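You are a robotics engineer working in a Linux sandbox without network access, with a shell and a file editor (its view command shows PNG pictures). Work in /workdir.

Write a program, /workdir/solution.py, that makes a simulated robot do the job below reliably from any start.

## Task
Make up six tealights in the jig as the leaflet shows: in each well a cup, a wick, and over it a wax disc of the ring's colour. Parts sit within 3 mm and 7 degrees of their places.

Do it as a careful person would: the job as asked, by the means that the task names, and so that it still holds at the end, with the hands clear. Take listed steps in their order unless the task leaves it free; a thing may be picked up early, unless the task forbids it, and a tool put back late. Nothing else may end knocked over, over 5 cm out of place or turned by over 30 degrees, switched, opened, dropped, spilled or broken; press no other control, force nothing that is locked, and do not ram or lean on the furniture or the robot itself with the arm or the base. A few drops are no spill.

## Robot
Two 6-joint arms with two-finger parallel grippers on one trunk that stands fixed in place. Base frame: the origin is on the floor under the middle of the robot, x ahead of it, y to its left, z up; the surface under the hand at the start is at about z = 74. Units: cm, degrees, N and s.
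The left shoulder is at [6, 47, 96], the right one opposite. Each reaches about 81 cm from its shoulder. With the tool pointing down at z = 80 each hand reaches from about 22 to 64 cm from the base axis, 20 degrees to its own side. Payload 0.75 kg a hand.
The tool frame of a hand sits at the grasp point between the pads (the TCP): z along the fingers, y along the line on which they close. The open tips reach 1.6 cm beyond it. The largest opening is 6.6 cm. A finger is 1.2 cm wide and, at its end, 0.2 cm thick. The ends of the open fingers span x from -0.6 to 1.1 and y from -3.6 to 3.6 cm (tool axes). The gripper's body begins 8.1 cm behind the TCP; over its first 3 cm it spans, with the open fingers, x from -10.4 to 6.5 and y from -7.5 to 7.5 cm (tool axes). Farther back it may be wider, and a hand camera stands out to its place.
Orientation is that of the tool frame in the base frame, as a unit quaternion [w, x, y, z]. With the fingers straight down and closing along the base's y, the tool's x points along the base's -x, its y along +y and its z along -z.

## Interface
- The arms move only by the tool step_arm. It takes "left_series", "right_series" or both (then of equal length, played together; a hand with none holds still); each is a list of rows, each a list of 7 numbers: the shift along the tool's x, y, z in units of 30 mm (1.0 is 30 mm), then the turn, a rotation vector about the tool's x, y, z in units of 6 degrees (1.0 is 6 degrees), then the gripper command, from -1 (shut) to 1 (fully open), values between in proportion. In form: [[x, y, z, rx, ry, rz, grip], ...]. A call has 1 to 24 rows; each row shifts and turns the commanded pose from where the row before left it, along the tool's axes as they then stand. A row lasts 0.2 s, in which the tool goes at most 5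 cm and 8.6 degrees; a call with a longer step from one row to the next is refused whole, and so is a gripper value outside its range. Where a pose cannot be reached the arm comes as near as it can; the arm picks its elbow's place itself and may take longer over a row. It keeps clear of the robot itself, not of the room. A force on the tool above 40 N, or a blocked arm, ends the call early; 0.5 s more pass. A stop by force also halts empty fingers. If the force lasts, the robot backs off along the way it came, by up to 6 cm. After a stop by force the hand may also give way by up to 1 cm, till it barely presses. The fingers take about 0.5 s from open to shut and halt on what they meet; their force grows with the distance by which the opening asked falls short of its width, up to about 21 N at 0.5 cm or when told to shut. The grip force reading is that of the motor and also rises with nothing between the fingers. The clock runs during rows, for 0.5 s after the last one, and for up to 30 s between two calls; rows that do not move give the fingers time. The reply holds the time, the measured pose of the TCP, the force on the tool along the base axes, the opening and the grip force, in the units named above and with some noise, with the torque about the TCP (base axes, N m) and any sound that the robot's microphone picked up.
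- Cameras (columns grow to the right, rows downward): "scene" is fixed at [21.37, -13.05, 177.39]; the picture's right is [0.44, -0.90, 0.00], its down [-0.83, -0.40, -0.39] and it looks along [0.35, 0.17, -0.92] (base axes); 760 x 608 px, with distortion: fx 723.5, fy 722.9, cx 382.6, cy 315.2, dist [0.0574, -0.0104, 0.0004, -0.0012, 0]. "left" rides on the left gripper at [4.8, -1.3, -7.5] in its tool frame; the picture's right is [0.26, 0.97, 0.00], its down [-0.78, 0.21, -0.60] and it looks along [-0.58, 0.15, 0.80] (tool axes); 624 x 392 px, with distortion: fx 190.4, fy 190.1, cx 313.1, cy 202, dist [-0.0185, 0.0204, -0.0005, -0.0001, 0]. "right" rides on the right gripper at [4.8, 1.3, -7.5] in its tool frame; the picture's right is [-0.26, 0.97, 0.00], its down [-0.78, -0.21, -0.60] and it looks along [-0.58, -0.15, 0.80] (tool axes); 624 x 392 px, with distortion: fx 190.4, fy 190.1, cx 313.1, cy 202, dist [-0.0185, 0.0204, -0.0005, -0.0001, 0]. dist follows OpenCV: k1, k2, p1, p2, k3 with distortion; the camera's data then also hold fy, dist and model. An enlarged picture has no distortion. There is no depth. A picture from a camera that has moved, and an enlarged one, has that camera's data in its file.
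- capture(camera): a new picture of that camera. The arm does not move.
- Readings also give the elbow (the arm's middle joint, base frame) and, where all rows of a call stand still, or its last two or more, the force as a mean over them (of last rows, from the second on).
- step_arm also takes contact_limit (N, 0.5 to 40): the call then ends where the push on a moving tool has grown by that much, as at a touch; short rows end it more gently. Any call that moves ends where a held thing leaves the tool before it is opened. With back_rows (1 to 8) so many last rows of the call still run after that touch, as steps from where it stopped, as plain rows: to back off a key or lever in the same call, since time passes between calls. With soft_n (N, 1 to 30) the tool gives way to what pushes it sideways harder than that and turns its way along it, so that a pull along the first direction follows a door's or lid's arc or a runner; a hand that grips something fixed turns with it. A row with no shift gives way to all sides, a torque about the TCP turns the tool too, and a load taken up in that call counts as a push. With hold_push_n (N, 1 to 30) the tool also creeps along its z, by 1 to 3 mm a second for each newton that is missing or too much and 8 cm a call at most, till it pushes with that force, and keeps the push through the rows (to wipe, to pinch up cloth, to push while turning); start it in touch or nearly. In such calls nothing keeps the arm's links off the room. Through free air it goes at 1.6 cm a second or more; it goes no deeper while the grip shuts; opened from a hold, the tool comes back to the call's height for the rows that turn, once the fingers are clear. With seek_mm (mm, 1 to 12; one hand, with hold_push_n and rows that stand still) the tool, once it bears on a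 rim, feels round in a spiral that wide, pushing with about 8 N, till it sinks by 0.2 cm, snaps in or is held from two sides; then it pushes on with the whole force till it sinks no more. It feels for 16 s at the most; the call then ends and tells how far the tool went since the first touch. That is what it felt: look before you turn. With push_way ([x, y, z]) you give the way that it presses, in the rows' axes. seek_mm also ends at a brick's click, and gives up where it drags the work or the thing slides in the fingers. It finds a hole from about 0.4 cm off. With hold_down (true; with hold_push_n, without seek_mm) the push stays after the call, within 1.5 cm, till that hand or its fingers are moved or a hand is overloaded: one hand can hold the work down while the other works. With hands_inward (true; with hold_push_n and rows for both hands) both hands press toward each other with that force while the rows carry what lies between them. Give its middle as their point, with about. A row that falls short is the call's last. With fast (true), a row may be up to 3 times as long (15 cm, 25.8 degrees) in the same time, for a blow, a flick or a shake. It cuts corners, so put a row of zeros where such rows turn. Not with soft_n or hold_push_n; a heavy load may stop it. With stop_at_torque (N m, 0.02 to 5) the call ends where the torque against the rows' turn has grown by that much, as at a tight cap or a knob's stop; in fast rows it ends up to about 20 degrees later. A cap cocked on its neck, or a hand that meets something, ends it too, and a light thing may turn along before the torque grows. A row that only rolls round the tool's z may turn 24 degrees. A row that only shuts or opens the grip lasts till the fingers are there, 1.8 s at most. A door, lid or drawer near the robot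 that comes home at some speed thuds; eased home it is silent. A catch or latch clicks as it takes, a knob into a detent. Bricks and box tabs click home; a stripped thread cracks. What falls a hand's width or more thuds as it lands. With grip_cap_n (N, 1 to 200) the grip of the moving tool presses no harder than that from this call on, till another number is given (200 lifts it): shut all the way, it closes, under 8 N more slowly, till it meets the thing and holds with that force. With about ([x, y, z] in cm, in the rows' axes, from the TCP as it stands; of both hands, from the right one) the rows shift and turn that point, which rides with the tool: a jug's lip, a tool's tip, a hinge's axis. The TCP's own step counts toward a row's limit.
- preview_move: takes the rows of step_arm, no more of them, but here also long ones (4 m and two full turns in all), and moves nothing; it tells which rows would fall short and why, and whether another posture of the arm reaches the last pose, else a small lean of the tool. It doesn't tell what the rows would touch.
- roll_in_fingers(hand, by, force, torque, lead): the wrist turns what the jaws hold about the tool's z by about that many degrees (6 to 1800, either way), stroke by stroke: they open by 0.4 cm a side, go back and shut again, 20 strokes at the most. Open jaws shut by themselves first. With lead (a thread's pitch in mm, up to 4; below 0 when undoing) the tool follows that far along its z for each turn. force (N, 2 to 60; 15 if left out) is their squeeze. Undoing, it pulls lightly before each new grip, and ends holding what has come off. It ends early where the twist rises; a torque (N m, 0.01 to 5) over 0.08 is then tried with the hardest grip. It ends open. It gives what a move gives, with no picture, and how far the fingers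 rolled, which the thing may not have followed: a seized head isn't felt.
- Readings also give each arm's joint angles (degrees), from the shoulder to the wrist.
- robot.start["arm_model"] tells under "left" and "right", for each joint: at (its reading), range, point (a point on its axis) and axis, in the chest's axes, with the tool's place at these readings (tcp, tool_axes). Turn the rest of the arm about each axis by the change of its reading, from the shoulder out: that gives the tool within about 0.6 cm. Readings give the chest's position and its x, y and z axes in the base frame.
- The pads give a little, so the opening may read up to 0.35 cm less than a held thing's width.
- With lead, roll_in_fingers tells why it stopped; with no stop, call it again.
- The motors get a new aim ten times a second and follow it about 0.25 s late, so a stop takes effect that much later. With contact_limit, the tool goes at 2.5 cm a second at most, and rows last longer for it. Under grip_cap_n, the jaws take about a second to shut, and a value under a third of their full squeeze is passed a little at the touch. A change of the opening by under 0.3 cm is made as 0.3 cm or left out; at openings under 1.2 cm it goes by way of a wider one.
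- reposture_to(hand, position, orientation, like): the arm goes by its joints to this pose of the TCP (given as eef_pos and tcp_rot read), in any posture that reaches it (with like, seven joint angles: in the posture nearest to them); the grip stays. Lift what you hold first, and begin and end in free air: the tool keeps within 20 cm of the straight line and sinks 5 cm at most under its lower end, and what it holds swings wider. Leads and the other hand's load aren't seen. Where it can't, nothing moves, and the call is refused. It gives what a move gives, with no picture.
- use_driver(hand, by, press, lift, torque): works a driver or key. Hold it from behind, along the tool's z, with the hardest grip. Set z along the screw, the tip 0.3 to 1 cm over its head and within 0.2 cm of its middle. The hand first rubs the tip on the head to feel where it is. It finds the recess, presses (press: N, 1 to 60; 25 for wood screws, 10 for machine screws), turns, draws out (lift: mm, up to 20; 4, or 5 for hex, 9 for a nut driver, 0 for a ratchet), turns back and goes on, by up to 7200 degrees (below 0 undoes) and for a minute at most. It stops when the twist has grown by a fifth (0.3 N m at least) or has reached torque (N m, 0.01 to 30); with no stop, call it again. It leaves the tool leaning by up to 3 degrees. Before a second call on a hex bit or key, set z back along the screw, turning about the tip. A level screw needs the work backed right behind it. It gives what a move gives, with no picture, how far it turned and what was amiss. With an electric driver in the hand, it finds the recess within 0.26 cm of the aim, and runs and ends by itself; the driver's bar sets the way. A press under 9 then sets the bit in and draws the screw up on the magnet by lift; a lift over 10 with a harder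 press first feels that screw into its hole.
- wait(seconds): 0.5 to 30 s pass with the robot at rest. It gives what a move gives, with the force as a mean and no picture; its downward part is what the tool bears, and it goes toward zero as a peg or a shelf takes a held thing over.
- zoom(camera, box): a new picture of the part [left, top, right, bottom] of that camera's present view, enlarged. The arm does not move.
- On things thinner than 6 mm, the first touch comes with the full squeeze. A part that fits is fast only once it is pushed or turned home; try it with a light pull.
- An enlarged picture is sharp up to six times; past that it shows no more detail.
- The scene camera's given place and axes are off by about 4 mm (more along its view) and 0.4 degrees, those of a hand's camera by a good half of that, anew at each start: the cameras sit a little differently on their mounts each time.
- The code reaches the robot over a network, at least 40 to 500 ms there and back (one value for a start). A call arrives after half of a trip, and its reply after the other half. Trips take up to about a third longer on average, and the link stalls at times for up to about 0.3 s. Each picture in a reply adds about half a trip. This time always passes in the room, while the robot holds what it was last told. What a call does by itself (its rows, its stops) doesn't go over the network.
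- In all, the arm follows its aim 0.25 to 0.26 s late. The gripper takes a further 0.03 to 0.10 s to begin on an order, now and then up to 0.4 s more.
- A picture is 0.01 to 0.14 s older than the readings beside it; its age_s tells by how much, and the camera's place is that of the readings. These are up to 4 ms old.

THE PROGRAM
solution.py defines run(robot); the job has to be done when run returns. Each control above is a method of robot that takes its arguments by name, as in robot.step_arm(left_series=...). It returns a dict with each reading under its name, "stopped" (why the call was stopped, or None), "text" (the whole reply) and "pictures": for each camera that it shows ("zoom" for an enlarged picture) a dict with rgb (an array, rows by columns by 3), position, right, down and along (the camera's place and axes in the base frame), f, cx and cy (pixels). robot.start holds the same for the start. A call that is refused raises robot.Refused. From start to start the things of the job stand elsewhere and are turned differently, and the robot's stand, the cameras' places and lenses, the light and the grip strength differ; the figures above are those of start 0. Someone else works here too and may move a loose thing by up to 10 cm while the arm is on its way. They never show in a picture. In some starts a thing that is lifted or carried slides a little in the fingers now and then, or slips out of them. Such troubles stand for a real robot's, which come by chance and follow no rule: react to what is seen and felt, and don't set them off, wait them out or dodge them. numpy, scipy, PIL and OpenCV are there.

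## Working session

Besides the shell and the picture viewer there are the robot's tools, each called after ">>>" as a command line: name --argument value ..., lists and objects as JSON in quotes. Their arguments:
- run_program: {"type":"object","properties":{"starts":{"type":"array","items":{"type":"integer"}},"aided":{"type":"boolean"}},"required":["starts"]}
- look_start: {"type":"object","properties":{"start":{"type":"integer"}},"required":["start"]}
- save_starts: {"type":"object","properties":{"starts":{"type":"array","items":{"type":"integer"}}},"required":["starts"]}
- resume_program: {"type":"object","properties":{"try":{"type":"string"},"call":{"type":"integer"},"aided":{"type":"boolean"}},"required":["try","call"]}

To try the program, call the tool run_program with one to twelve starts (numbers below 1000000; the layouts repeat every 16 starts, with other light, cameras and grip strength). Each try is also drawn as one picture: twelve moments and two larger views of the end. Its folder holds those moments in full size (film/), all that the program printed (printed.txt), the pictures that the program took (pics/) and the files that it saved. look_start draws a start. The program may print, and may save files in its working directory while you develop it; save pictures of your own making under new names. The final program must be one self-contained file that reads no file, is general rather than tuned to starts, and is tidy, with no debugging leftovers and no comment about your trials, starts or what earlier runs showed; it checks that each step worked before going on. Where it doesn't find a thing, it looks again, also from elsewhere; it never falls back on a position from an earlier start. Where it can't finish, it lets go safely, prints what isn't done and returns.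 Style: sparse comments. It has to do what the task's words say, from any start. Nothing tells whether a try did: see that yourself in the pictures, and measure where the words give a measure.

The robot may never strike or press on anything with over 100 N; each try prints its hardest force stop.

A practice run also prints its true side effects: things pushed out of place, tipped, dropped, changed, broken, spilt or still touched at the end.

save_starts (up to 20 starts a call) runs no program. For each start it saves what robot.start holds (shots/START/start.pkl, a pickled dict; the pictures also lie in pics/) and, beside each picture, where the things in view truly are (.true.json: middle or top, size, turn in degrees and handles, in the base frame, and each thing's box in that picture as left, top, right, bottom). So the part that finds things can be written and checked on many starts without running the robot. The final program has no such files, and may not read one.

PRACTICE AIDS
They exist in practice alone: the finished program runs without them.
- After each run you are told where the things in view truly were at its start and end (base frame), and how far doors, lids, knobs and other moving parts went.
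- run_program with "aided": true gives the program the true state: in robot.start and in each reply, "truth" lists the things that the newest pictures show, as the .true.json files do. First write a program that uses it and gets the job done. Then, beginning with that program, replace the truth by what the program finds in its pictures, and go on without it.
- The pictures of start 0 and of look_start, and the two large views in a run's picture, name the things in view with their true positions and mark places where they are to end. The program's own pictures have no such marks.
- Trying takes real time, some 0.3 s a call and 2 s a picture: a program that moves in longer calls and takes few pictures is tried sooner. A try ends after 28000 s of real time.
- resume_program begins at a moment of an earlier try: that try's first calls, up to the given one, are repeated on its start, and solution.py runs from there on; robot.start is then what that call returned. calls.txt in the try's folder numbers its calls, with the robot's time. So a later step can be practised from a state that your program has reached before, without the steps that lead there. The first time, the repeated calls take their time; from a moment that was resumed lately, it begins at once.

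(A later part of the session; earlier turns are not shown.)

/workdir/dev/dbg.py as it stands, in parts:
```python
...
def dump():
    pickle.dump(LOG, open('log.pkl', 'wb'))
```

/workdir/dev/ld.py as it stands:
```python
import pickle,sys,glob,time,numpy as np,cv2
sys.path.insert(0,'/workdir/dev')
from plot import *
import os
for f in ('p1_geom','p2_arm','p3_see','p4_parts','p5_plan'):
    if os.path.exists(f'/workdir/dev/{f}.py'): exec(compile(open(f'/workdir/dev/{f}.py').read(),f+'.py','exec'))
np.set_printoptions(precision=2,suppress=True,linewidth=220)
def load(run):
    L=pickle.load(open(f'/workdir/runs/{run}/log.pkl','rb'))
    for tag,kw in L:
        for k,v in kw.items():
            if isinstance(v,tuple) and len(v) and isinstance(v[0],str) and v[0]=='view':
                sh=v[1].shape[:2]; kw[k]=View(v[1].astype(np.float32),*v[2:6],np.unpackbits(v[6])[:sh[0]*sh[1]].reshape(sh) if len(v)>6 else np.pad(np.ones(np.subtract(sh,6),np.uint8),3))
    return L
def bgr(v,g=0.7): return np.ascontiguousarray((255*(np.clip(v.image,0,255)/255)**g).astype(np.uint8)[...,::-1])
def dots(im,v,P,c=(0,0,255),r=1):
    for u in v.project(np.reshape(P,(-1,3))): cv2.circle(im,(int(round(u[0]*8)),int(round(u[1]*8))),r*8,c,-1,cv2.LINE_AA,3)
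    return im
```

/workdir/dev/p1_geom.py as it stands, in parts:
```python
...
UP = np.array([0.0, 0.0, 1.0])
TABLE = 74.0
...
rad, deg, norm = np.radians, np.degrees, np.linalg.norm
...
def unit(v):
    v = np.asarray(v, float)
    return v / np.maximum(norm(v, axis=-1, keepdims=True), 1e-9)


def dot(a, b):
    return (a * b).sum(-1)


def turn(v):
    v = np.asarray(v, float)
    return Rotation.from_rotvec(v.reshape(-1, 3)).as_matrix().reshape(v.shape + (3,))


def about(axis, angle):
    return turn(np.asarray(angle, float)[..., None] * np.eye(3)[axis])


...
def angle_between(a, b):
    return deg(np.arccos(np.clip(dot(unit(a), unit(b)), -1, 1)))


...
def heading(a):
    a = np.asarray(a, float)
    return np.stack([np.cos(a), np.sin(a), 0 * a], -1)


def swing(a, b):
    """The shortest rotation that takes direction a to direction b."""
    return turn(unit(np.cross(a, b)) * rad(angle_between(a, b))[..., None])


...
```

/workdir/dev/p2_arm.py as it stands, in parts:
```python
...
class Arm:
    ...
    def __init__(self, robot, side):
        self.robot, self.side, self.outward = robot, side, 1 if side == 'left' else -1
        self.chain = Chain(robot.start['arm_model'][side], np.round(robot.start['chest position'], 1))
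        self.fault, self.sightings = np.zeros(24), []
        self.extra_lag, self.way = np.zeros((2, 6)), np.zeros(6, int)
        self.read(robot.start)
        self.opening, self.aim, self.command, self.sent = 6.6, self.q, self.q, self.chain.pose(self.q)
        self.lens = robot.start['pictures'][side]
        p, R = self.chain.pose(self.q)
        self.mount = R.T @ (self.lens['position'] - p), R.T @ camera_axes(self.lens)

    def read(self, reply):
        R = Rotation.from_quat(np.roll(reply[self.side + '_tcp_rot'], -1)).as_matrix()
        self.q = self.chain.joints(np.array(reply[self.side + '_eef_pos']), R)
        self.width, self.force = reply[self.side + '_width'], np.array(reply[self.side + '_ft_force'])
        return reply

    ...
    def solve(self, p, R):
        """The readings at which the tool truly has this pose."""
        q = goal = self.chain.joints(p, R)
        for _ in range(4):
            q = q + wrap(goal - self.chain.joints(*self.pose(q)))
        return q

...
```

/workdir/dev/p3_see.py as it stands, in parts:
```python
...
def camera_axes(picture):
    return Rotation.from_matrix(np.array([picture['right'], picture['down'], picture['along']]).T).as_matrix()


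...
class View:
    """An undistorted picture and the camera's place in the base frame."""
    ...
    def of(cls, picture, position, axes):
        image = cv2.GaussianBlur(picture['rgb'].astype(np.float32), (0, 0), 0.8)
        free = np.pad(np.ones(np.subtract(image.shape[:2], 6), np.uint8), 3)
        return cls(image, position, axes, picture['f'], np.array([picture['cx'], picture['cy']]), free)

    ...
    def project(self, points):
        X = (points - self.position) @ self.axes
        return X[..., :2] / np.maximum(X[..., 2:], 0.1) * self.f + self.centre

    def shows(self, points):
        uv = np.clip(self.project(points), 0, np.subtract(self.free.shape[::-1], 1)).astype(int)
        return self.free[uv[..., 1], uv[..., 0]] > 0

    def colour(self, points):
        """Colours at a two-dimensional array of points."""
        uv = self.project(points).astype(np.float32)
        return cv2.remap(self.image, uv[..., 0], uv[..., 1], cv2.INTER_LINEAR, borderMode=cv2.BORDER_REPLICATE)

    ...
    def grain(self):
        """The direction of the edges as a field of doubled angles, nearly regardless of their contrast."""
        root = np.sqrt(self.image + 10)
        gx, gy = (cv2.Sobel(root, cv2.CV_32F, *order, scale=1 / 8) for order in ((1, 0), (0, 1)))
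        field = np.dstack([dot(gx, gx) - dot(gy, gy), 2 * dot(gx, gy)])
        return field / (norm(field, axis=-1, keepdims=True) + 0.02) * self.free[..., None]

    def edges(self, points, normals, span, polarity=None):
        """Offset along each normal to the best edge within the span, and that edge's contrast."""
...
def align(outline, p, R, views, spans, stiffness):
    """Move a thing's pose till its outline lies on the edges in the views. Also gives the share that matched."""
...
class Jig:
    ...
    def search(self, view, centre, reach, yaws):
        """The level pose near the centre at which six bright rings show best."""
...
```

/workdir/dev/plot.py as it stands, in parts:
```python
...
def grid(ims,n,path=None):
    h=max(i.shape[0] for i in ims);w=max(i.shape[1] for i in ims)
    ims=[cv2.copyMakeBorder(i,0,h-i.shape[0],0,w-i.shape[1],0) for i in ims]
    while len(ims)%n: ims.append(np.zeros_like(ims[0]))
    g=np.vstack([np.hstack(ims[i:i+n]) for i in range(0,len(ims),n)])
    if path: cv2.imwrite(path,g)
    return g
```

View /tmp/a.png

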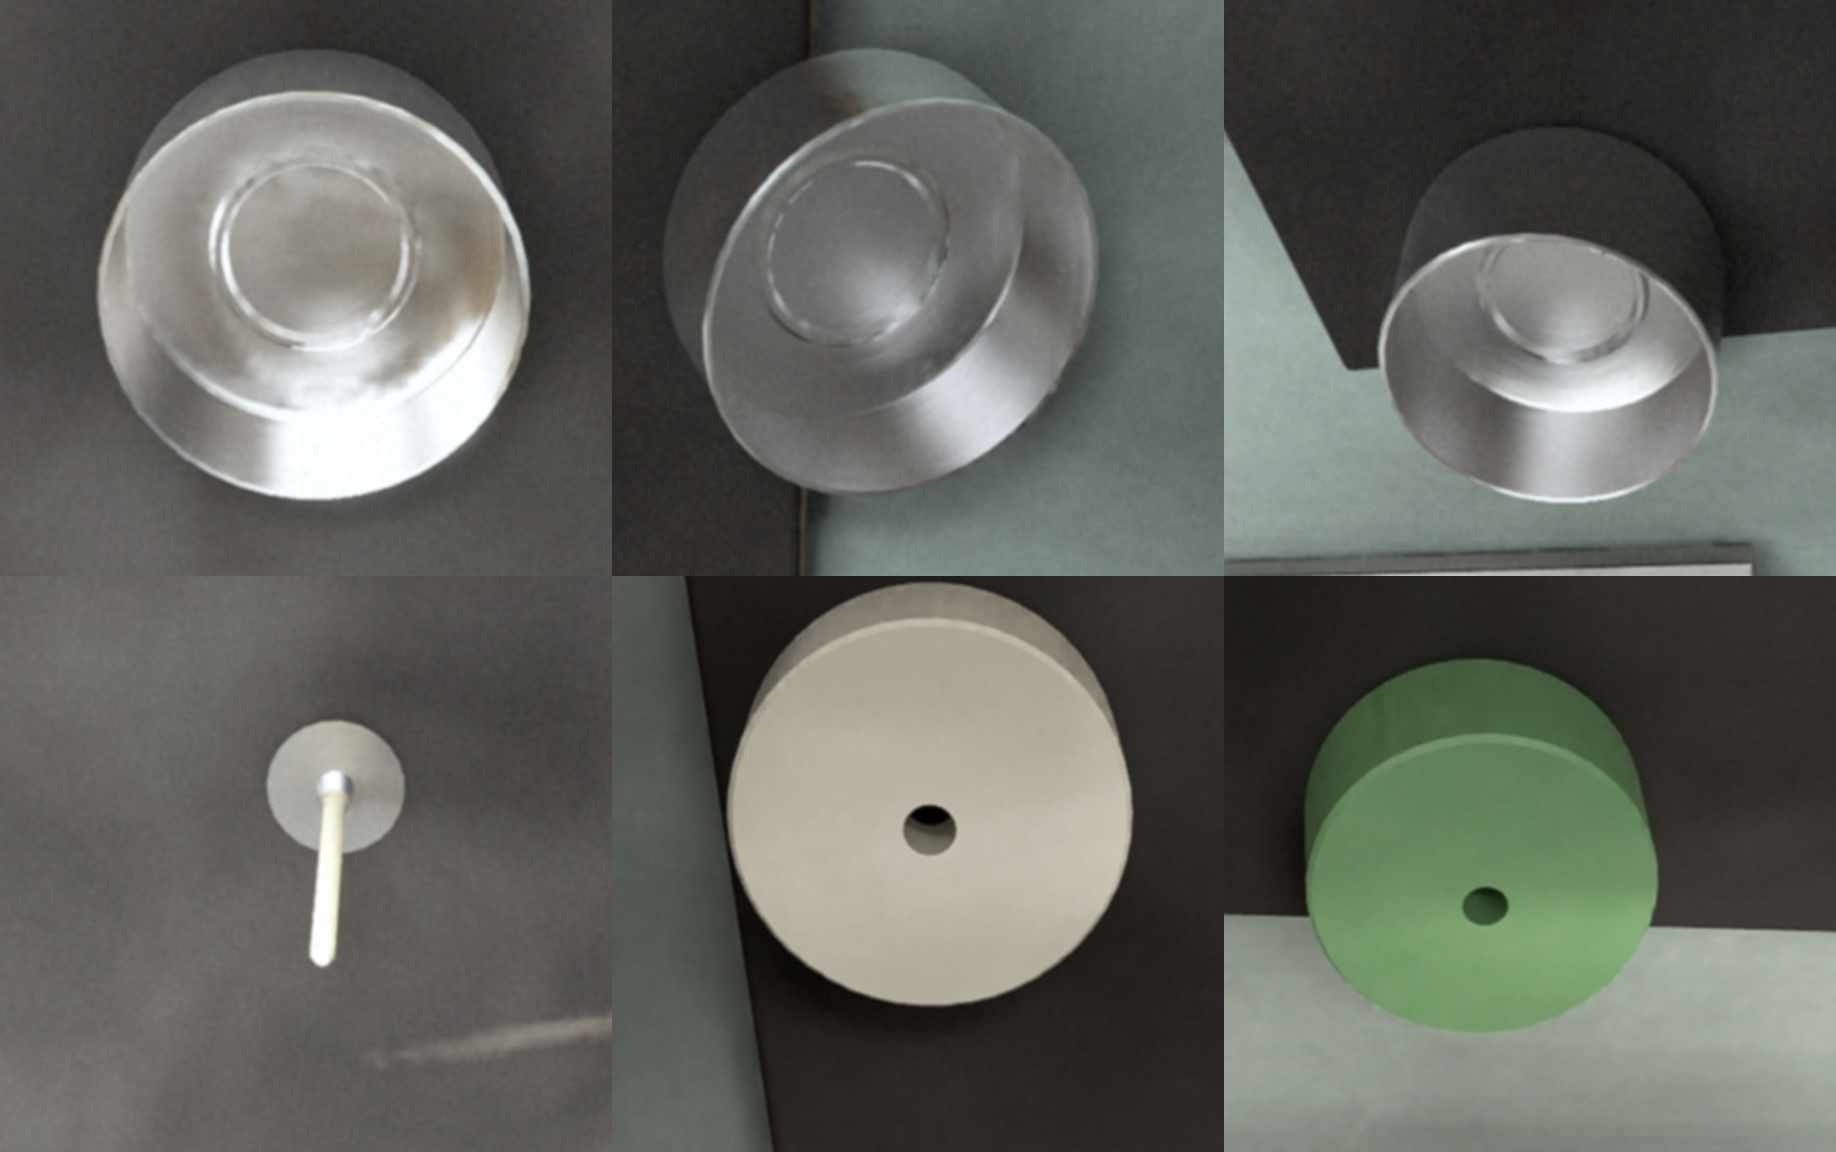

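```bash
cd /workdir && cat > dev/p4_parts.py <<'EOF'


# ---------------------------------------------------------------- parts

@dataclass(frozen=True)
class Shape:
    """A turned part. Its pose is the middle of its underside and the direction of its axis."""
    name: str
    radius: float
    height: float
    circles: tuple

    def outline(self, p, R, view):
        """Points and tangents of the edges that the view can show."""
        axis, eye = R[:, 2], view.position - p
        front = unit(eye - (eye @ axis) * axis)
        side, above, away = np.cross(axis, front), eye @ axis, eye @ front
        points, tangents = [], []
        for radius, height, kind in self.circles:
            angle = np.linspace(0, 2 * np.pi, int(12 + 24 * radius), endpoint=False)[:, None]
            out = np.cos(angle) * front + np.sin(angle) * side
            point, facing = radius * out + height * axis, np.cos(angle[:, 0]) * away > radius
            mouth = point + (eye - point) * (self.height - height) / max(above - height, 1e-3)
            seen = {'top': facing | (above > height), 'bottom': facing | (above < height),
                    'on top': above > height + 0.2 * away, 'beneath': above < height - 0.2 * away,
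                    'inside': norm(mouth - self.height * axis, axis=1) < self.radius - 0.1,
                    'plate': True}[kind] & np.ones(len(point), bool)
            points.append(point[seen])
            tangents.append(np.cross(axis, out)[seen])
        radius, low = (STEM, 0.45) if self is WICK else (self.radius, 0.1)
        if away > 1.5 * radius:
            count = int(8 * (self.height - low) * away / norm(eye)) + 1
            heights = np.linspace(low, self.height - 0.1, count + 2)[1:-1, None]
            for sign in (-1, 1):
                out = radius / away * front + sign * np.sqrt(1 - (radius / away) ** 2) * side
                points.append(radius * out + heights * axis)
                tangents.append(np.tile(axis, (count, 1)))
        if self is WICK:
            onward = unit(np.cross(side, eye - self.height * axis))
            onward, angle = onward * np.sign(onward @ axis + 1e-9), rad([[-45], [-15], [15], [45]])
            points.append((self.height - STEM) * axis + STEM * (np.cos(angle) * onward + np.sin(angle) * side))
            tangents.append(np.cos(angle) * side - np.sin(angle) * onward)
        points, tangents = p + np.vstack(points), np.vstack(tangents)
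        seen = view.shows(points)
        return points[seen], tangents[seen], None


STEM = 0.1
CUP = Shape('cup', 1.85, 1.5, ((1.85, 1.5, 'top'), (1.85, 0, 'bottom'), (1.78, 0.1, 'inside'),
                               (0.88, 0.15, 'inside')))
WICK = Shape('wick', 0.75, 3.4, ((0.75, 0.05, 'plate'),))
DISC = Shape('disc', 1.65, 1.2, ((1.65, 1.15, 'top'), (1.65, 0, 'bottom'), (0.21, 1.2, 'on top')))
EOF
cat > /tmp/m.py <<'EOF'
exec(open('/workdir/dev/ld.py').read())
import dataclasses
L=load('011_start10'); P=[kw for t,kw in L if t=='part']
def shp(n): return CUP if 'cup' in n else WICK if 'wick' in n else DISC
ims=[]
for i in range(0,len(P),2):
    t=P[i]['t']; S=shp(t['name']); V=[P[i]['v'],P[i+1]['v']]
    best=None; rs=np.random.RandomState(0)
    for k in range(40):
        R=turn(np.r_[rs.randn(2),0]*(0.3 if t['tilt'] else 0)); c=P[i]['c']+1.1*UP+rs.randn(3)*0.3-R[:,2]*S.height/2
        o=align(S.outline,c,R,V,(0.6,0.4,0.25,0.15,0.08,0.05),[.5,.5,.5,2,2,2])
        if best is None or o[2]>best[2]: best=o
    p,R,q=best
    print(t['name'][:9],t['tilt'],'%.1f'%angle_between(R[:,2],UP),p+R[:,2]*S.height/2-P[i]['c']-1.1*UP,'%.2f'%q)
    P[i]['fit']=(p,R)
    im=bgr(V[1],.9); dots(im,V[1],S.outline(p,R,V[1])[0]); ims.append(im[40:380,140:490])
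grid(ims,5,'/tmp/a.png')
pickle.dump([k.get('fit') for k in P],open('/tmp/fits.pkl','wb'))
EOF
python3 /tmp/m.py
```

```text
tealight  0 1.6 [ 0.21 -0.19 -1.18] 0.58
wick 0 8.6 [ 0.54 -0.18 -1.13] 0.33
tealight  24 22.5 [ 0.28 -0.16 -1.15] 0.48
wick 0 0.3 [ 0.27 -0.13 -1.22] 0.71
tealight  18 17.2 [ 0.21  0.02 -1.21] 0.56
wick 0 0.4 [ 0.27 -0.17 -1.22] 0.62
tealight  0 1.6 [ 0.23 -0.05 -1.03] 0.60
tealight  0 0.4 [ 0.14 -0.04 -0.97] 0.45
cream wax 0 1.4 [-0.39  0.05 -0.77] 0.62
red wax d 0 1.4 [-0.33  0.   -0.73] 0.69
green wax 0 1.3 [-0.35 -0.06 -0.8 ] 0.61
wick 0 3.3 [-0.05 -0.05 -0.99] 0.59
red wax d 0 1.2 [-0.42  0.11 -0.72] 0.77
wick 0 0.3 [-0.17 -0.03 -1.17] 0.58
green wax 0 1.3 [-0.26  0.01 -0.69] 0.73
```

View /tmp/a.png

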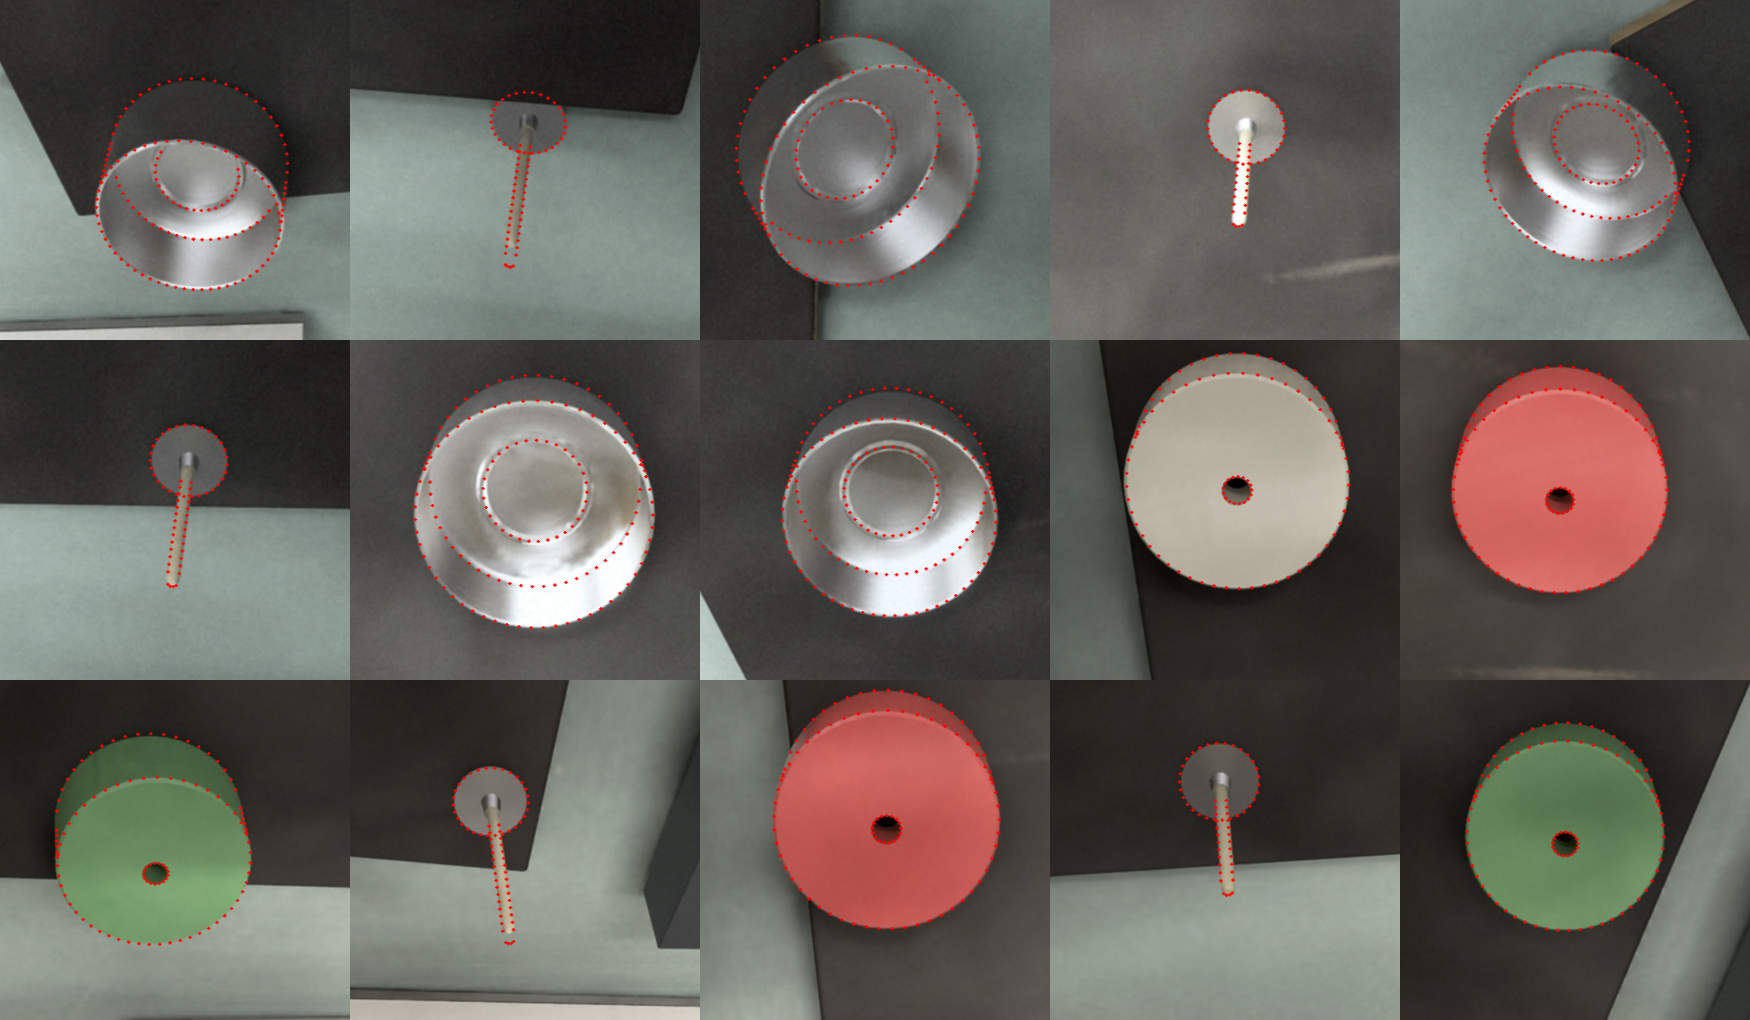

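```bash
cd /workdir && cat > /tmp/m.py <<'EOF'
exec(open('/workdir/dev/ld.py').read())
L=load('011_start10'); P=[kw for t,kw in L if t=='part']; F=pickle.load(open('/tmp/fits.pkl','rb'))
def fitdims(idx,circ,label):
    X=np.array([c[:2] for c in circ],float); poses=[F[i] for i in idx]
    for it,span in enumerate((0.12,0.1,0.08,0.06,0.05,0.04,0.04)):
        J=[];O=[];W=[]; n=6*len(idx)+2*len(circ)
        for m,i in enumerate(idx):
            p,R=poses[m]
            for v in (P[i]['v'],P[i+1]['v']):
                for j,c in enumerate(circ):
                    S=Shape('x',1.85 if label=='cup' else 50,1.5 if label=='cup' else 1.2,((*X[j],c[2]),))
                    pts,tg,_=S.outline(p,R,v); k=abs(tg@R[:,2])<0.5; pts,tg=pts[k],tg[k]
                    if not len(pts): continue
                    nr=unit(np.cross(pts-v.position,tg)); o,s=v.edges(pts,nr,span)
                    A=np.zeros((len(pts),n)); A[:,6*m:6*m+6]=np.c_[nr,np.cross(pts-p,nr)]
                    A[:,6*len(idx)+2*j]=dot(nr,np.cross(tg,R[:,2])); A[:,6*len(idx)+2*j+1]=nr@R[:,2]
                    J.append(A);O.append(o);W.append(np.clip((s-3)/10,0,1))
        J,O,W=np.vstack(J),np.concatenate(O),np.concatenate(W); x=np.zeros(n)
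        reg=np.eye(n)*0.01; reg[6*len(idx)+1,6*len(idx)+1]=1e4
        for _ in range(5):
            w=W/(1+((O-J@x)/(span/4))**2); x=np.linalg.solve((J.T*w)@J+reg,(J.T*w)@O)
        poses=[(p+x[6*m:6*m+3],turn(x[6*m+3:6*m+6])@R) for m,(p,R) in enumerate(poses)]; X+=x[6*len(idx):].reshape(-1,2)
    print(label,X.round(3).tolist(),[round(float(p[2]),2) for p,R in poses],[round(float(angle_between(R[:,2],UP)),1) for p,R in poses],np.median(abs(O-J@x)))
fitdims([0,4,8,12,14],((1.85,1.5,'top'),(1.8,0.03,'bottom'),(1.76,0.1,'inside'),(0.88,0.15,'inside')),'cup')
fitdims([16,18,20,24,28],((0.21,1.2,'on top'),(1.66,1.14,'top'),(1.66,0,'bottom')),'disc')
i=6; v=P[i+1]['v']; p,R=F[i]; side=unit(np.cross(R[:,2],v.position-p))
t=np.arange(-0.3,0.31,0.03)
for h in (0.2,1.5,3): print(v.colour((p+h*R[:,2]+t[:,None]*side)[None])[0,:,0].round())
EOF
python3 /tmp/m.py
```

```text
cup [[1.871, 1.5], [1.828, 0.077], [1.791, 0.128], [0.88, 0.187]] [74.82, 74.68, 74.58, 74.88, 74.97] [0.4, 23.5, 18.2, 0.4, 1.4] 0.006346345140258703
disc [[0.221, 1.2], [1.696, 1.143], [1.696, 0.092]] [75.02, 75.05, 75.05, 75.07, 75.13] [0.5, 0.2, 0.1, 0.3, 0.3] 0.004789536613910454
[135. 134. 134. 128. 118. 132. 164. 190. 208. 219. 228. 232. 225. 212. 202. 187. 170. 162. 161. 163. 165.]
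[ 83.  84.  82.  81.  83.  94. 166. 225. 243. 252. 255. 255. 254. 226. 128.  92.  91.  89.  88.  87.  87.]
[ 84.  85.  86.  86.  86. 100. 191. 248. 254. 253. 254. 255. 254. 219. 115.  93.  92.  94.  93.  93.  92.]
```

```bash
cd /workdir && python3 - <<'EOF'
s=open('/workdir/dev/p4_parts.py').read()
a=s.index('STEM = 0.1')
s=s[:a]+'''STEM = 0.115
CUP = Shape('cup', 1.89, 1.5, ((1.89, 1.5, 'top'), (1.84, 0.06, 'bottom'), (1.81, 0.11, 'inside'),
                               (0.89, 0.17, 'inside')))
WICK = Shape('wick', 0.75, 3.4, ((0.75, 0.05, 'plate'),))
DISC = Shape('disc', 1.7, 1.2, ((1.7, 1.14, 'top'), (1.7, 0.08, 'bottom'), (0.22, 1.2, 'on top')))
'''
open('/workdir/dev/p4_parts.py','w').write(s)
exec(open('/workdir/dev/ld.py').read())
ims=[]
G=np.dstack([*(np.indices((260,440))*-0.25+np.array([82,55])[:,None,None]),np.full((260,440),74.9)])
for s in range(16):
    if s in (2,3,7,9,11,13): d=pickle.load(open(f'runs/008_start{s}/log.pkl','rb'))[1][1]
    else: d=pickle.load(open(f'shots/{s}/start.pkl','rb'))['pictures']['scene']
    v=View.of(d,d['position'],camera_axes(d)); im=np.ascontiguousarray((v.colour(G)*v.shows(G)[...,None]).astype(np.uint8)[...,::-1]); cv2.putText(im,str(s),(5,250),0,0.7,(0,255,255),2); ims.append(im)
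grid(ims,4,'/tmp/a.png')
EOF
```

```text
(no output)
```

View /tmp/a.png

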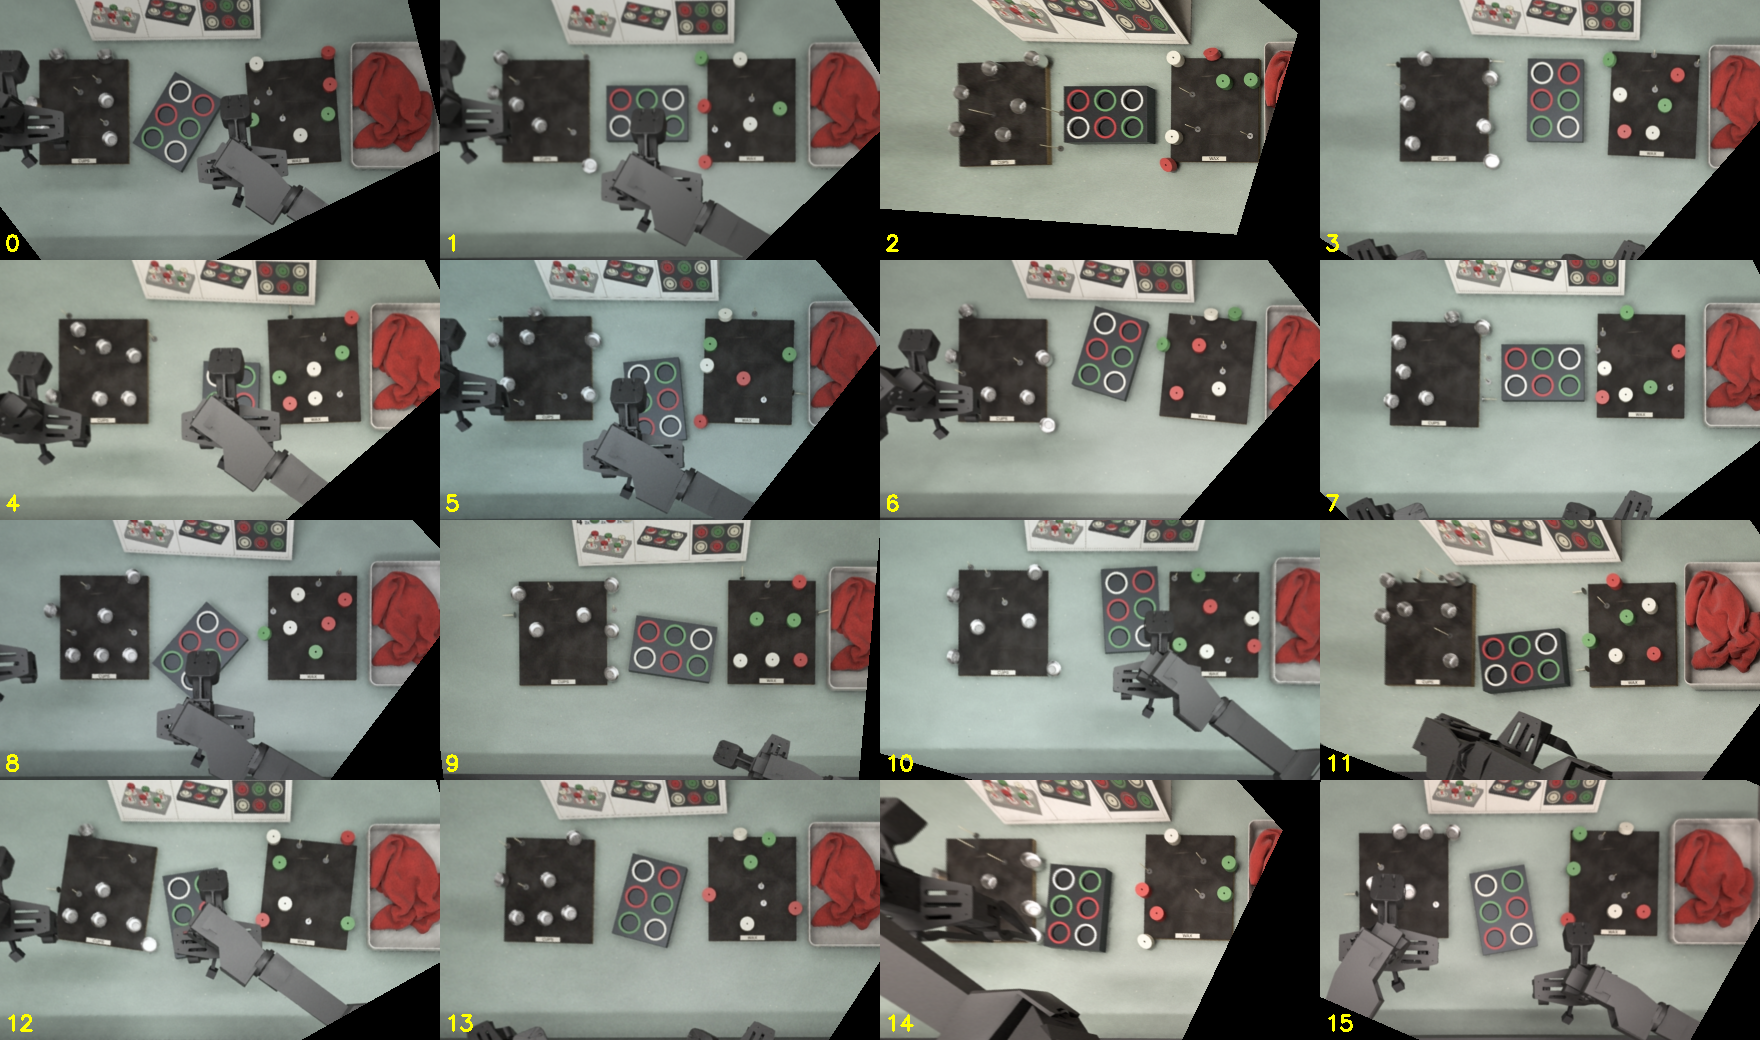

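```bash
cd /workdir
cat >> dev/p4_parts.py <<'EOF'


@dataclass
class Part:
    shape: Shape
    p: np.ndarray
    R: np.ndarray
    score: float = 0.0
    colour: str = ''

    @property
    def axis(self):
        return self.R[:, 2]

    @property
    def middle(self):
        return self.p + self.axis * self.shape.height / 2

    @property
    def tilt(self):
        return angle_between(self.axis, UP)

    def surface(self):
        """Points on the part's outside."""
        out = heading(np.linspace(0, 2 * np.pi, 16, endpoint=False)) @ self.R.T * self.shape.radius
        if self.shape is WICK:
            return self.p + np.vstack([out, np.linspace(0, WICK.height, 12)[:, None] * self.axis])
        return self.p + np.vstack([out, out + self.shape.height * self.axis])


def cone(*rings):
    """Directions given as rings of (tilt, count)."""
    return np.vstack([np.sin(rad(tilt)) * heading(np.arange(count) * 2 * np.pi / count) + np.cos(rad(tilt)) * UP
                      for tilt, count in rings])


USUAL_AXES = {CUP: cone((0, 1), (24, 8)), DISC: cone((0, 1), (26, 8)), WICK: cone((0, 1), (42, 16), (101, 36))}
ANY_AXES = {CUP: cone((0, 1), (24, 8), (55, 12), (90, 24), (125, 12), (156, 8), (180, 1)),
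            DISC: cone((0, 1), (26, 8), (55, 12), (90, 24)),
            WICK: cone((0, 1), (14, 6), (28, 12), (42, 16), (60, 24), (80, 30), (101, 36), (125, 24))}


def upright(axis):
    return swing(UP, unit(axis + [1e-6, 0, 0]))


def match(shape, axes, view, centre, reach, count):
    """The poses within reach of the centre whose outlines best follow the view's edges."""
    scale = 11
    patch = view.patch(centre, reach + 2.8, scale)
    field, size = cv2.GaussianBlur(patch.grain(), (0, 0), 0.8), 29
    whole = View(None, patch.position, patch.axes, patch.f, patch.centre, np.ones_like(patch.free))
    scores = []
    for axis in axes:
        points, tangents, _ = shape.outline(centre - axis * shape.height / 2, upright(axis), whole)
        uv = patch.project(points)
        along = patch.project(points + 0.01 * tangents) - uv
        angle = 2 * np.arctan2(along[:, 1], along[:, 0])
        u, v = np.clip(np.round(uv - patch.centre).astype(int) + size, 0, 2 * size).T
        template = np.zeros((2 * size + 1, 2 * size + 1, 2), np.float32)
        np.add.at(template, (v, u), -np.c_[np.cos(angle), np.sin(angle)] / (len(points) + 10))
        scores.append(cv2.matchTemplate(field, template, cv2.TM_CCORR))
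    scores, found = np.array(scores), []
    for _ in range(count):
        k, v, u = np.unravel_index(scores.argmax(), scores.shape)
        middle = centre + patch.axes[:, :2] @ (np.array([u, v]) + size - patch.centre) / scale
        found.append(Part(shape, middle - axes[k] * shape.height / 2, upright(axes[k]), float(scores[k, v, u])))
        near = 5 if reach < 3 else 12
        scores[angle_between(axes, axes[k]) < (12 if reach < 3 else 181), max(v - near, 0):v + near + 1,
               max(u - near, 0):u + near + 1] = -1
    return found


def agreement(part, views):
    """How well the edges in the views run along the part's outline, from 0 to 1."""
    values = []
    for view in views:
        scale = min(20, view.f / norm(part.middle - view.position))
        patch = view.patch(part.middle, 2.6, scale)
        points, tangents, _ = part.shape.outline(part.p, part.R, patch)
        uv = patch.project(points)
        along = patch.project(points + 0.01 * tangents) - uv
        angle = 2 * np.arctan2(along[:, 1], along[:, 0])
        field = cv2.GaussianBlur(patch.grain(), (0, 0), 0.7)[tuple(np.round(uv[:, ::-1]).astype(int).T)]
        values.append(-dot(field, np.c_[np.cos(angle), np.sin(angle)]))
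    values = np.concatenate(values)
    return float(values.sum() / (len(values) + 4 * len(views)))


def refine(part, views, spans=(0.3, 0.18, 0.1, 0.06), stiffness=(4, 4, 4, 10, 10, 10)):
    p, R, _ = align(part.shape.outline, part.p, part.R, views, spans, stiffness)
    part = Part(part.shape, p, R, colour=part.colour)
    part.score = agreement(part, views)
    return part
EOF
cat > dev/p5_plan.py <<'EOF'


# ---------------------------------------------------------------- the table

class Table:
    """A height map of the table, its two mats and whatever else stands on it."""
    PITCH, CORNER, CELLS = 0.2, np.array([14.0, -62.0]), (350, 620)
    MAT, MAT_TOP = np.array([13.0, 11.0]), TABLE + 0.9

    def __init__(self, view, jig):
        self.points = np.dstack([self.CORNER + np.indices(self.CELLS).transpose(1, 2, 0) * self.PITCH,
                                 np.full(self.CELLS, self.MAT_TOP)])
        photo = cv2.GaussianBlur(view.colour(self.points), (0, 0), 1) + 1
        seen = view.shows(self.points) & (self.points[..., 0] > 30) & ~self.inside(jig.p, jig.R, jig.HALF + 2)
        bare = np.median(photo[seen & (abs(self.points[..., 0] - 34) < 4) & (abs(self.points[..., 1]) < 40)], axis=0)
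        brightness = photo.sum(-1) / bare.sum()
        self.floor, dark = np.full(self.CELLS, TABLE), np.where(brightness < 0.5, 1, -1).astype(np.float32) * seen
        self.mats = []
        for _ in range(2):
            p, R = self.find_mat(dark)
            p, R, _ = align(self.mat_outline, p, R, [view], (0.8, 0.5, 0.3), [1, 1, 1e5, 1e8, 1e8, 1])
            self.mats.append((p, R))
            self.floor[self.inside(p, R, self.MAT)] = self.MAT_TOP
            dark[self.inside(p, R, self.MAT)] = -1
            seen &= ~self.inside(p, R, self.MAT + 1)
        tint = norm(photo / photo.sum(-1, keepdims=True) - bare / bare.sum(), axis=-1)
        other = cv2.morphologyEx(((tint > 0.018) & seen).astype(np.uint8), cv2.MORPH_CLOSE, np.ones((5, 5)))
        other = cv2.morphologyEx(other, cv2.MORPH_OPEN, np.ones((26, 26)))
        other = (other > 0) & (self.points[..., 0] > 38)
        self.fixed = np.where(other, TABLE + np.where(self.points[..., 0] > 70, 30, 4.5), self.floor)

    def inside(self, p, R, half):
        return (abs((self.points - p) @ R[:, :2]) < half).all(-1)

    def find_mat(self, dark):
        small, best = np.ascontiguousarray(dark[::2, ::2]), (-np.inf,)
        offsets = (np.indices((101, 101)).transpose(1, 2, 0) - 50) * 2 * self.PITCH
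        for yaw in rad(np.arange(-90, 90, 3)):
            beyond = (abs(offsets @ about(2, yaw)[:2, :2]) - self.MAT).max(-1)
            score = cv2.filter2D(small, -1, 2.0 * (beyond < 0) - (beyond < 2), borderType=cv2.BORDER_CONSTANT)
            i, j = np.unravel_index(score.argmax(), score.shape)
            best = max(best, (score[i, j], yaw, 2 * i, 2 * j))
        return self.points[best[2:]], about(2, best[1])

    def mat_outline(self, p, R, view):
        sides, t = heading(np.arange(4) * np.pi / 2)[:, None], np.linspace(-0.95, 0.95, 30)[:, None]
        tangents = np.cross(UP, sides) + 0 * t
        points = p + ((sides + t * tangents) * np.r_[self.MAT, 0]).reshape(-1, 3) @ R.T
        seen = view.shows(points)
        return points[seen], (tangents.reshape(-1, 3) @ R.T)[seen], np.ones(seen.sum())

    def cell(self, points):
        index = np.clip(np.round((points[..., :2] - self.CORNER) / self.PITCH), 0, np.subtract(self.CELLS, 1))
        return tuple(np.moveaxis(index.astype(int), -1, 0))

    def rest(self, part, eye):
        """Slide the part along the line of sight till it lies on the table or a mat."""
        ray = unit(part.middle - eye)
        for _ in range(2):
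            low = part.surface()[:, 2].min()
            level = part.tilt < 10 or part.tilt > 170
            ground = self.floor[self.cell(part.p)] if level else TABLE
            part.p = part.p + ray * (ground - low) / ray[2]
        return part
EOF
cat > /tmp/m.py <<'EOF'
exec(open('/workdir/dev/ld.py').read())
import json
ims=[]; stats=[]
def shp(n): return CUP if 'cup' in n else WICK if 'wick' in n else DISC
for s in (2,3,7,9,11,13):
    pics=pickle.load(open(f'runs/008_start{s}/log.pkl','rb'))[1]
    T=json.load(open(glob.glob(f'shots/{s}/pics/*scene*.true.json')[0]))['things']
    ov=View.of(pics[1],pics[1]['position'],camera_axes(pics[1])); jig=Jig()
    p,R,sc=jig.search(ov,np.array([50,0,0.]),18,rad(np.arange(0,180,1.5))); jig.p,jig.R=p,R
    t=time.time(); tab=Table(ov,jig); t1=time.time()-t
    im=ov.colour(tab.points).astype(np.uint8)[...,::-1].copy()
    for lev,c in ((74.5,(0,255,255)),(76,(255,0,0))): cv2.drawContours(im,cv2.findContours((tab.fixed>lev).astype(np.uint8),cv2.RETR_LIST,cv2.CHAIN_APPROX_NONE)[0],-1,c,1)
    parts=[]; t=time.time(); k=2
    for y in (-44,-20,4,28):
        for x in (38,55):
            d=pics[k]; k+=1; v=View.of(d,d['position'],camera_axes(d)); c=np.array([x+8.5,y+12,75.5])
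            for S in (CUP,WICK,DISC):
                for f in match(S,USUAL_AXES[S],v,c,13,8):
                    if f.score<0.15: continue
                    c0=f.score; f=tab.rest(f,v.position)
                    if f.p[0]>72 or tab.inside(jig.p,jig.R,jig.HALF)[tab.cell(f.p)] or tab.fixed[tab.cell(f.p)]>76: continue
                    f=tab.rest(refine(f,[v],stiffness=(4,4,400,30,30,30)),v.position); f.c0=c0; parts.append(f)
    parts.sort(key=lambda f:-f.score); kept=[]
    for f in parts:
        if all(norm((f.middle-g.middle)[:2])>(1.2 if f.shape is WICK and g.shape is WICK else 2.2) for g in kept): kept.append(f)
    out=[]
    for f in kept[:22]:
        m=min(T[1:],key=lambda t:norm(np.array(t['centre'])-f.middle)); e=norm(np.array(m['centre'])-f.middle)
        out.append('%s%.2f/%.2f%s'%(f.shape.name[0],f.score,f.c0,('(%+.0f)'%(f.tilt-m['tilt']) if abs(f.tilt-m['tilt'])>9 else '') if e<1.8 and shp(m['name']) is f.shape else '!' if e<1.8 else '?'))
        col={CUP:(255,0,255),WICK:(0,255,0),DISC:(255,255,0)}[f.shape]; i,j=tab.cell(f.middle); cv2.circle(im,(int(j),int(i)),12,col,1+(f in kept[:0]))
    print(s,'%.1f %.1f'%(t1,time.time()-t),' '.join(out))
    ims.append(im[::-1,::-1])
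grid(ims,3,'/tmp/a.png')
EOF
python3 /tmp/m.py
```

```text
2 0.4 10.3 d0.90/0.63 d0.90/0.75 d0.89/0.57 d0.85/0.57 d0.85/0.47? w0.84/0.58 w0.82/0.56 w0.81/0.63? w0.79/0.48? w0.77/0.49 w0.76/0.61 w0.76/0.60? w0.76/0.66? w0.75/0.49? c0.71/0.55? c0.70/0.41 w0.69/0.47? c0.69/0.51 w0.69/0.64? c0.69/0.51 w0.68/0.49? w0.66/0.57
3 0.4 10.1 d0.94/0.78? d0.93/0.81(+16) d0.93/0.84 d0.93/0.84(+10) d0.93/0.84 d0.85/0.74 c0.75/0.72 c0.74/0.70? c0.71/0.63 w0.71/0.63? w0.71/0.52 c0.70/0.60 w0.69/0.58? w0.68/0.49 c0.68/0.59 w0.67/0.52 w0.67/0.54 c0.66/0.49 w0.58/0.56? w0.58/0.50? w0.57/0.55? w0.57/0.59?
7 0.5 9.9 d0.94/0.84 d0.94/0.83? d0.93/0.81 d0.92/0.84 d0.92/0.82 d0.85/0.74 w0.79/0.53 c0.76/0.58 w0.76/0.57? c0.73/0.60 c0.71/0.57 c0.69/0.59? w0.68/0.58? w0.67/0.62? w0.66/0.59? c0.64/0.55 w0.63/0.49 w0.61/0.57? w0.60/0.58? w0.58/0.54? w0.56/0.50? w0.55/0.51?
9 0.4 10.1 d0.93/0.82? d0.93/0.82 d0.92/0.82 d0.92/0.82 d0.90/0.56(+17) d0.89/0.49 w0.81/0.49? w0.78/0.46? w0.77/0.54 w0.75/0.57 w0.75/0.49? d0.74/0.29! w0.74/0.44? w0.73/0.59? w0.73/0.44? w0.72/0.64 w0.71/0.47? c0.70/0.69 w0.69/0.45? w0.68/0.45? w0.67/0.47? w0.65/0.50?
11 0.4 9.9 d0.93/0.67 d0.93/0.73? d0.92/0.80 d0.91/0.57 d0.90/0.73 d0.86/0.55 w0.82/0.63 w0.80/0.67? c0.74/0.46? w0.73/0.57 c0.72/0.54 w0.70/0.60? c0.70/0.60 w0.65/0.60 c0.64/0.55 w0.64/0.57 c0.61/0.41 w0.60/0.46? c0.59/0.52 w0.59/0.45? w0.57/0.47? w0.56/0.53?
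13 0.4 10.1 d0.94/0.81(+11) d0.92/0.81 d0.91/0.81 d0.91/0.83 d0.88/0.78 d0.85/0.64? w0.81/0.64 w0.81/0.58? w0.80/0.65 w0.75/0.50 w0.73/0.47? c0.73/0.63? c0.72/0.61 w0.71/0.52 w0.71/0.61? c0.71/0.57 c0.68/0.56 c0.62/0.47 c0.62/0.46 w0.61/0.59? w0.58/0.59? w0.57/0.47?
```

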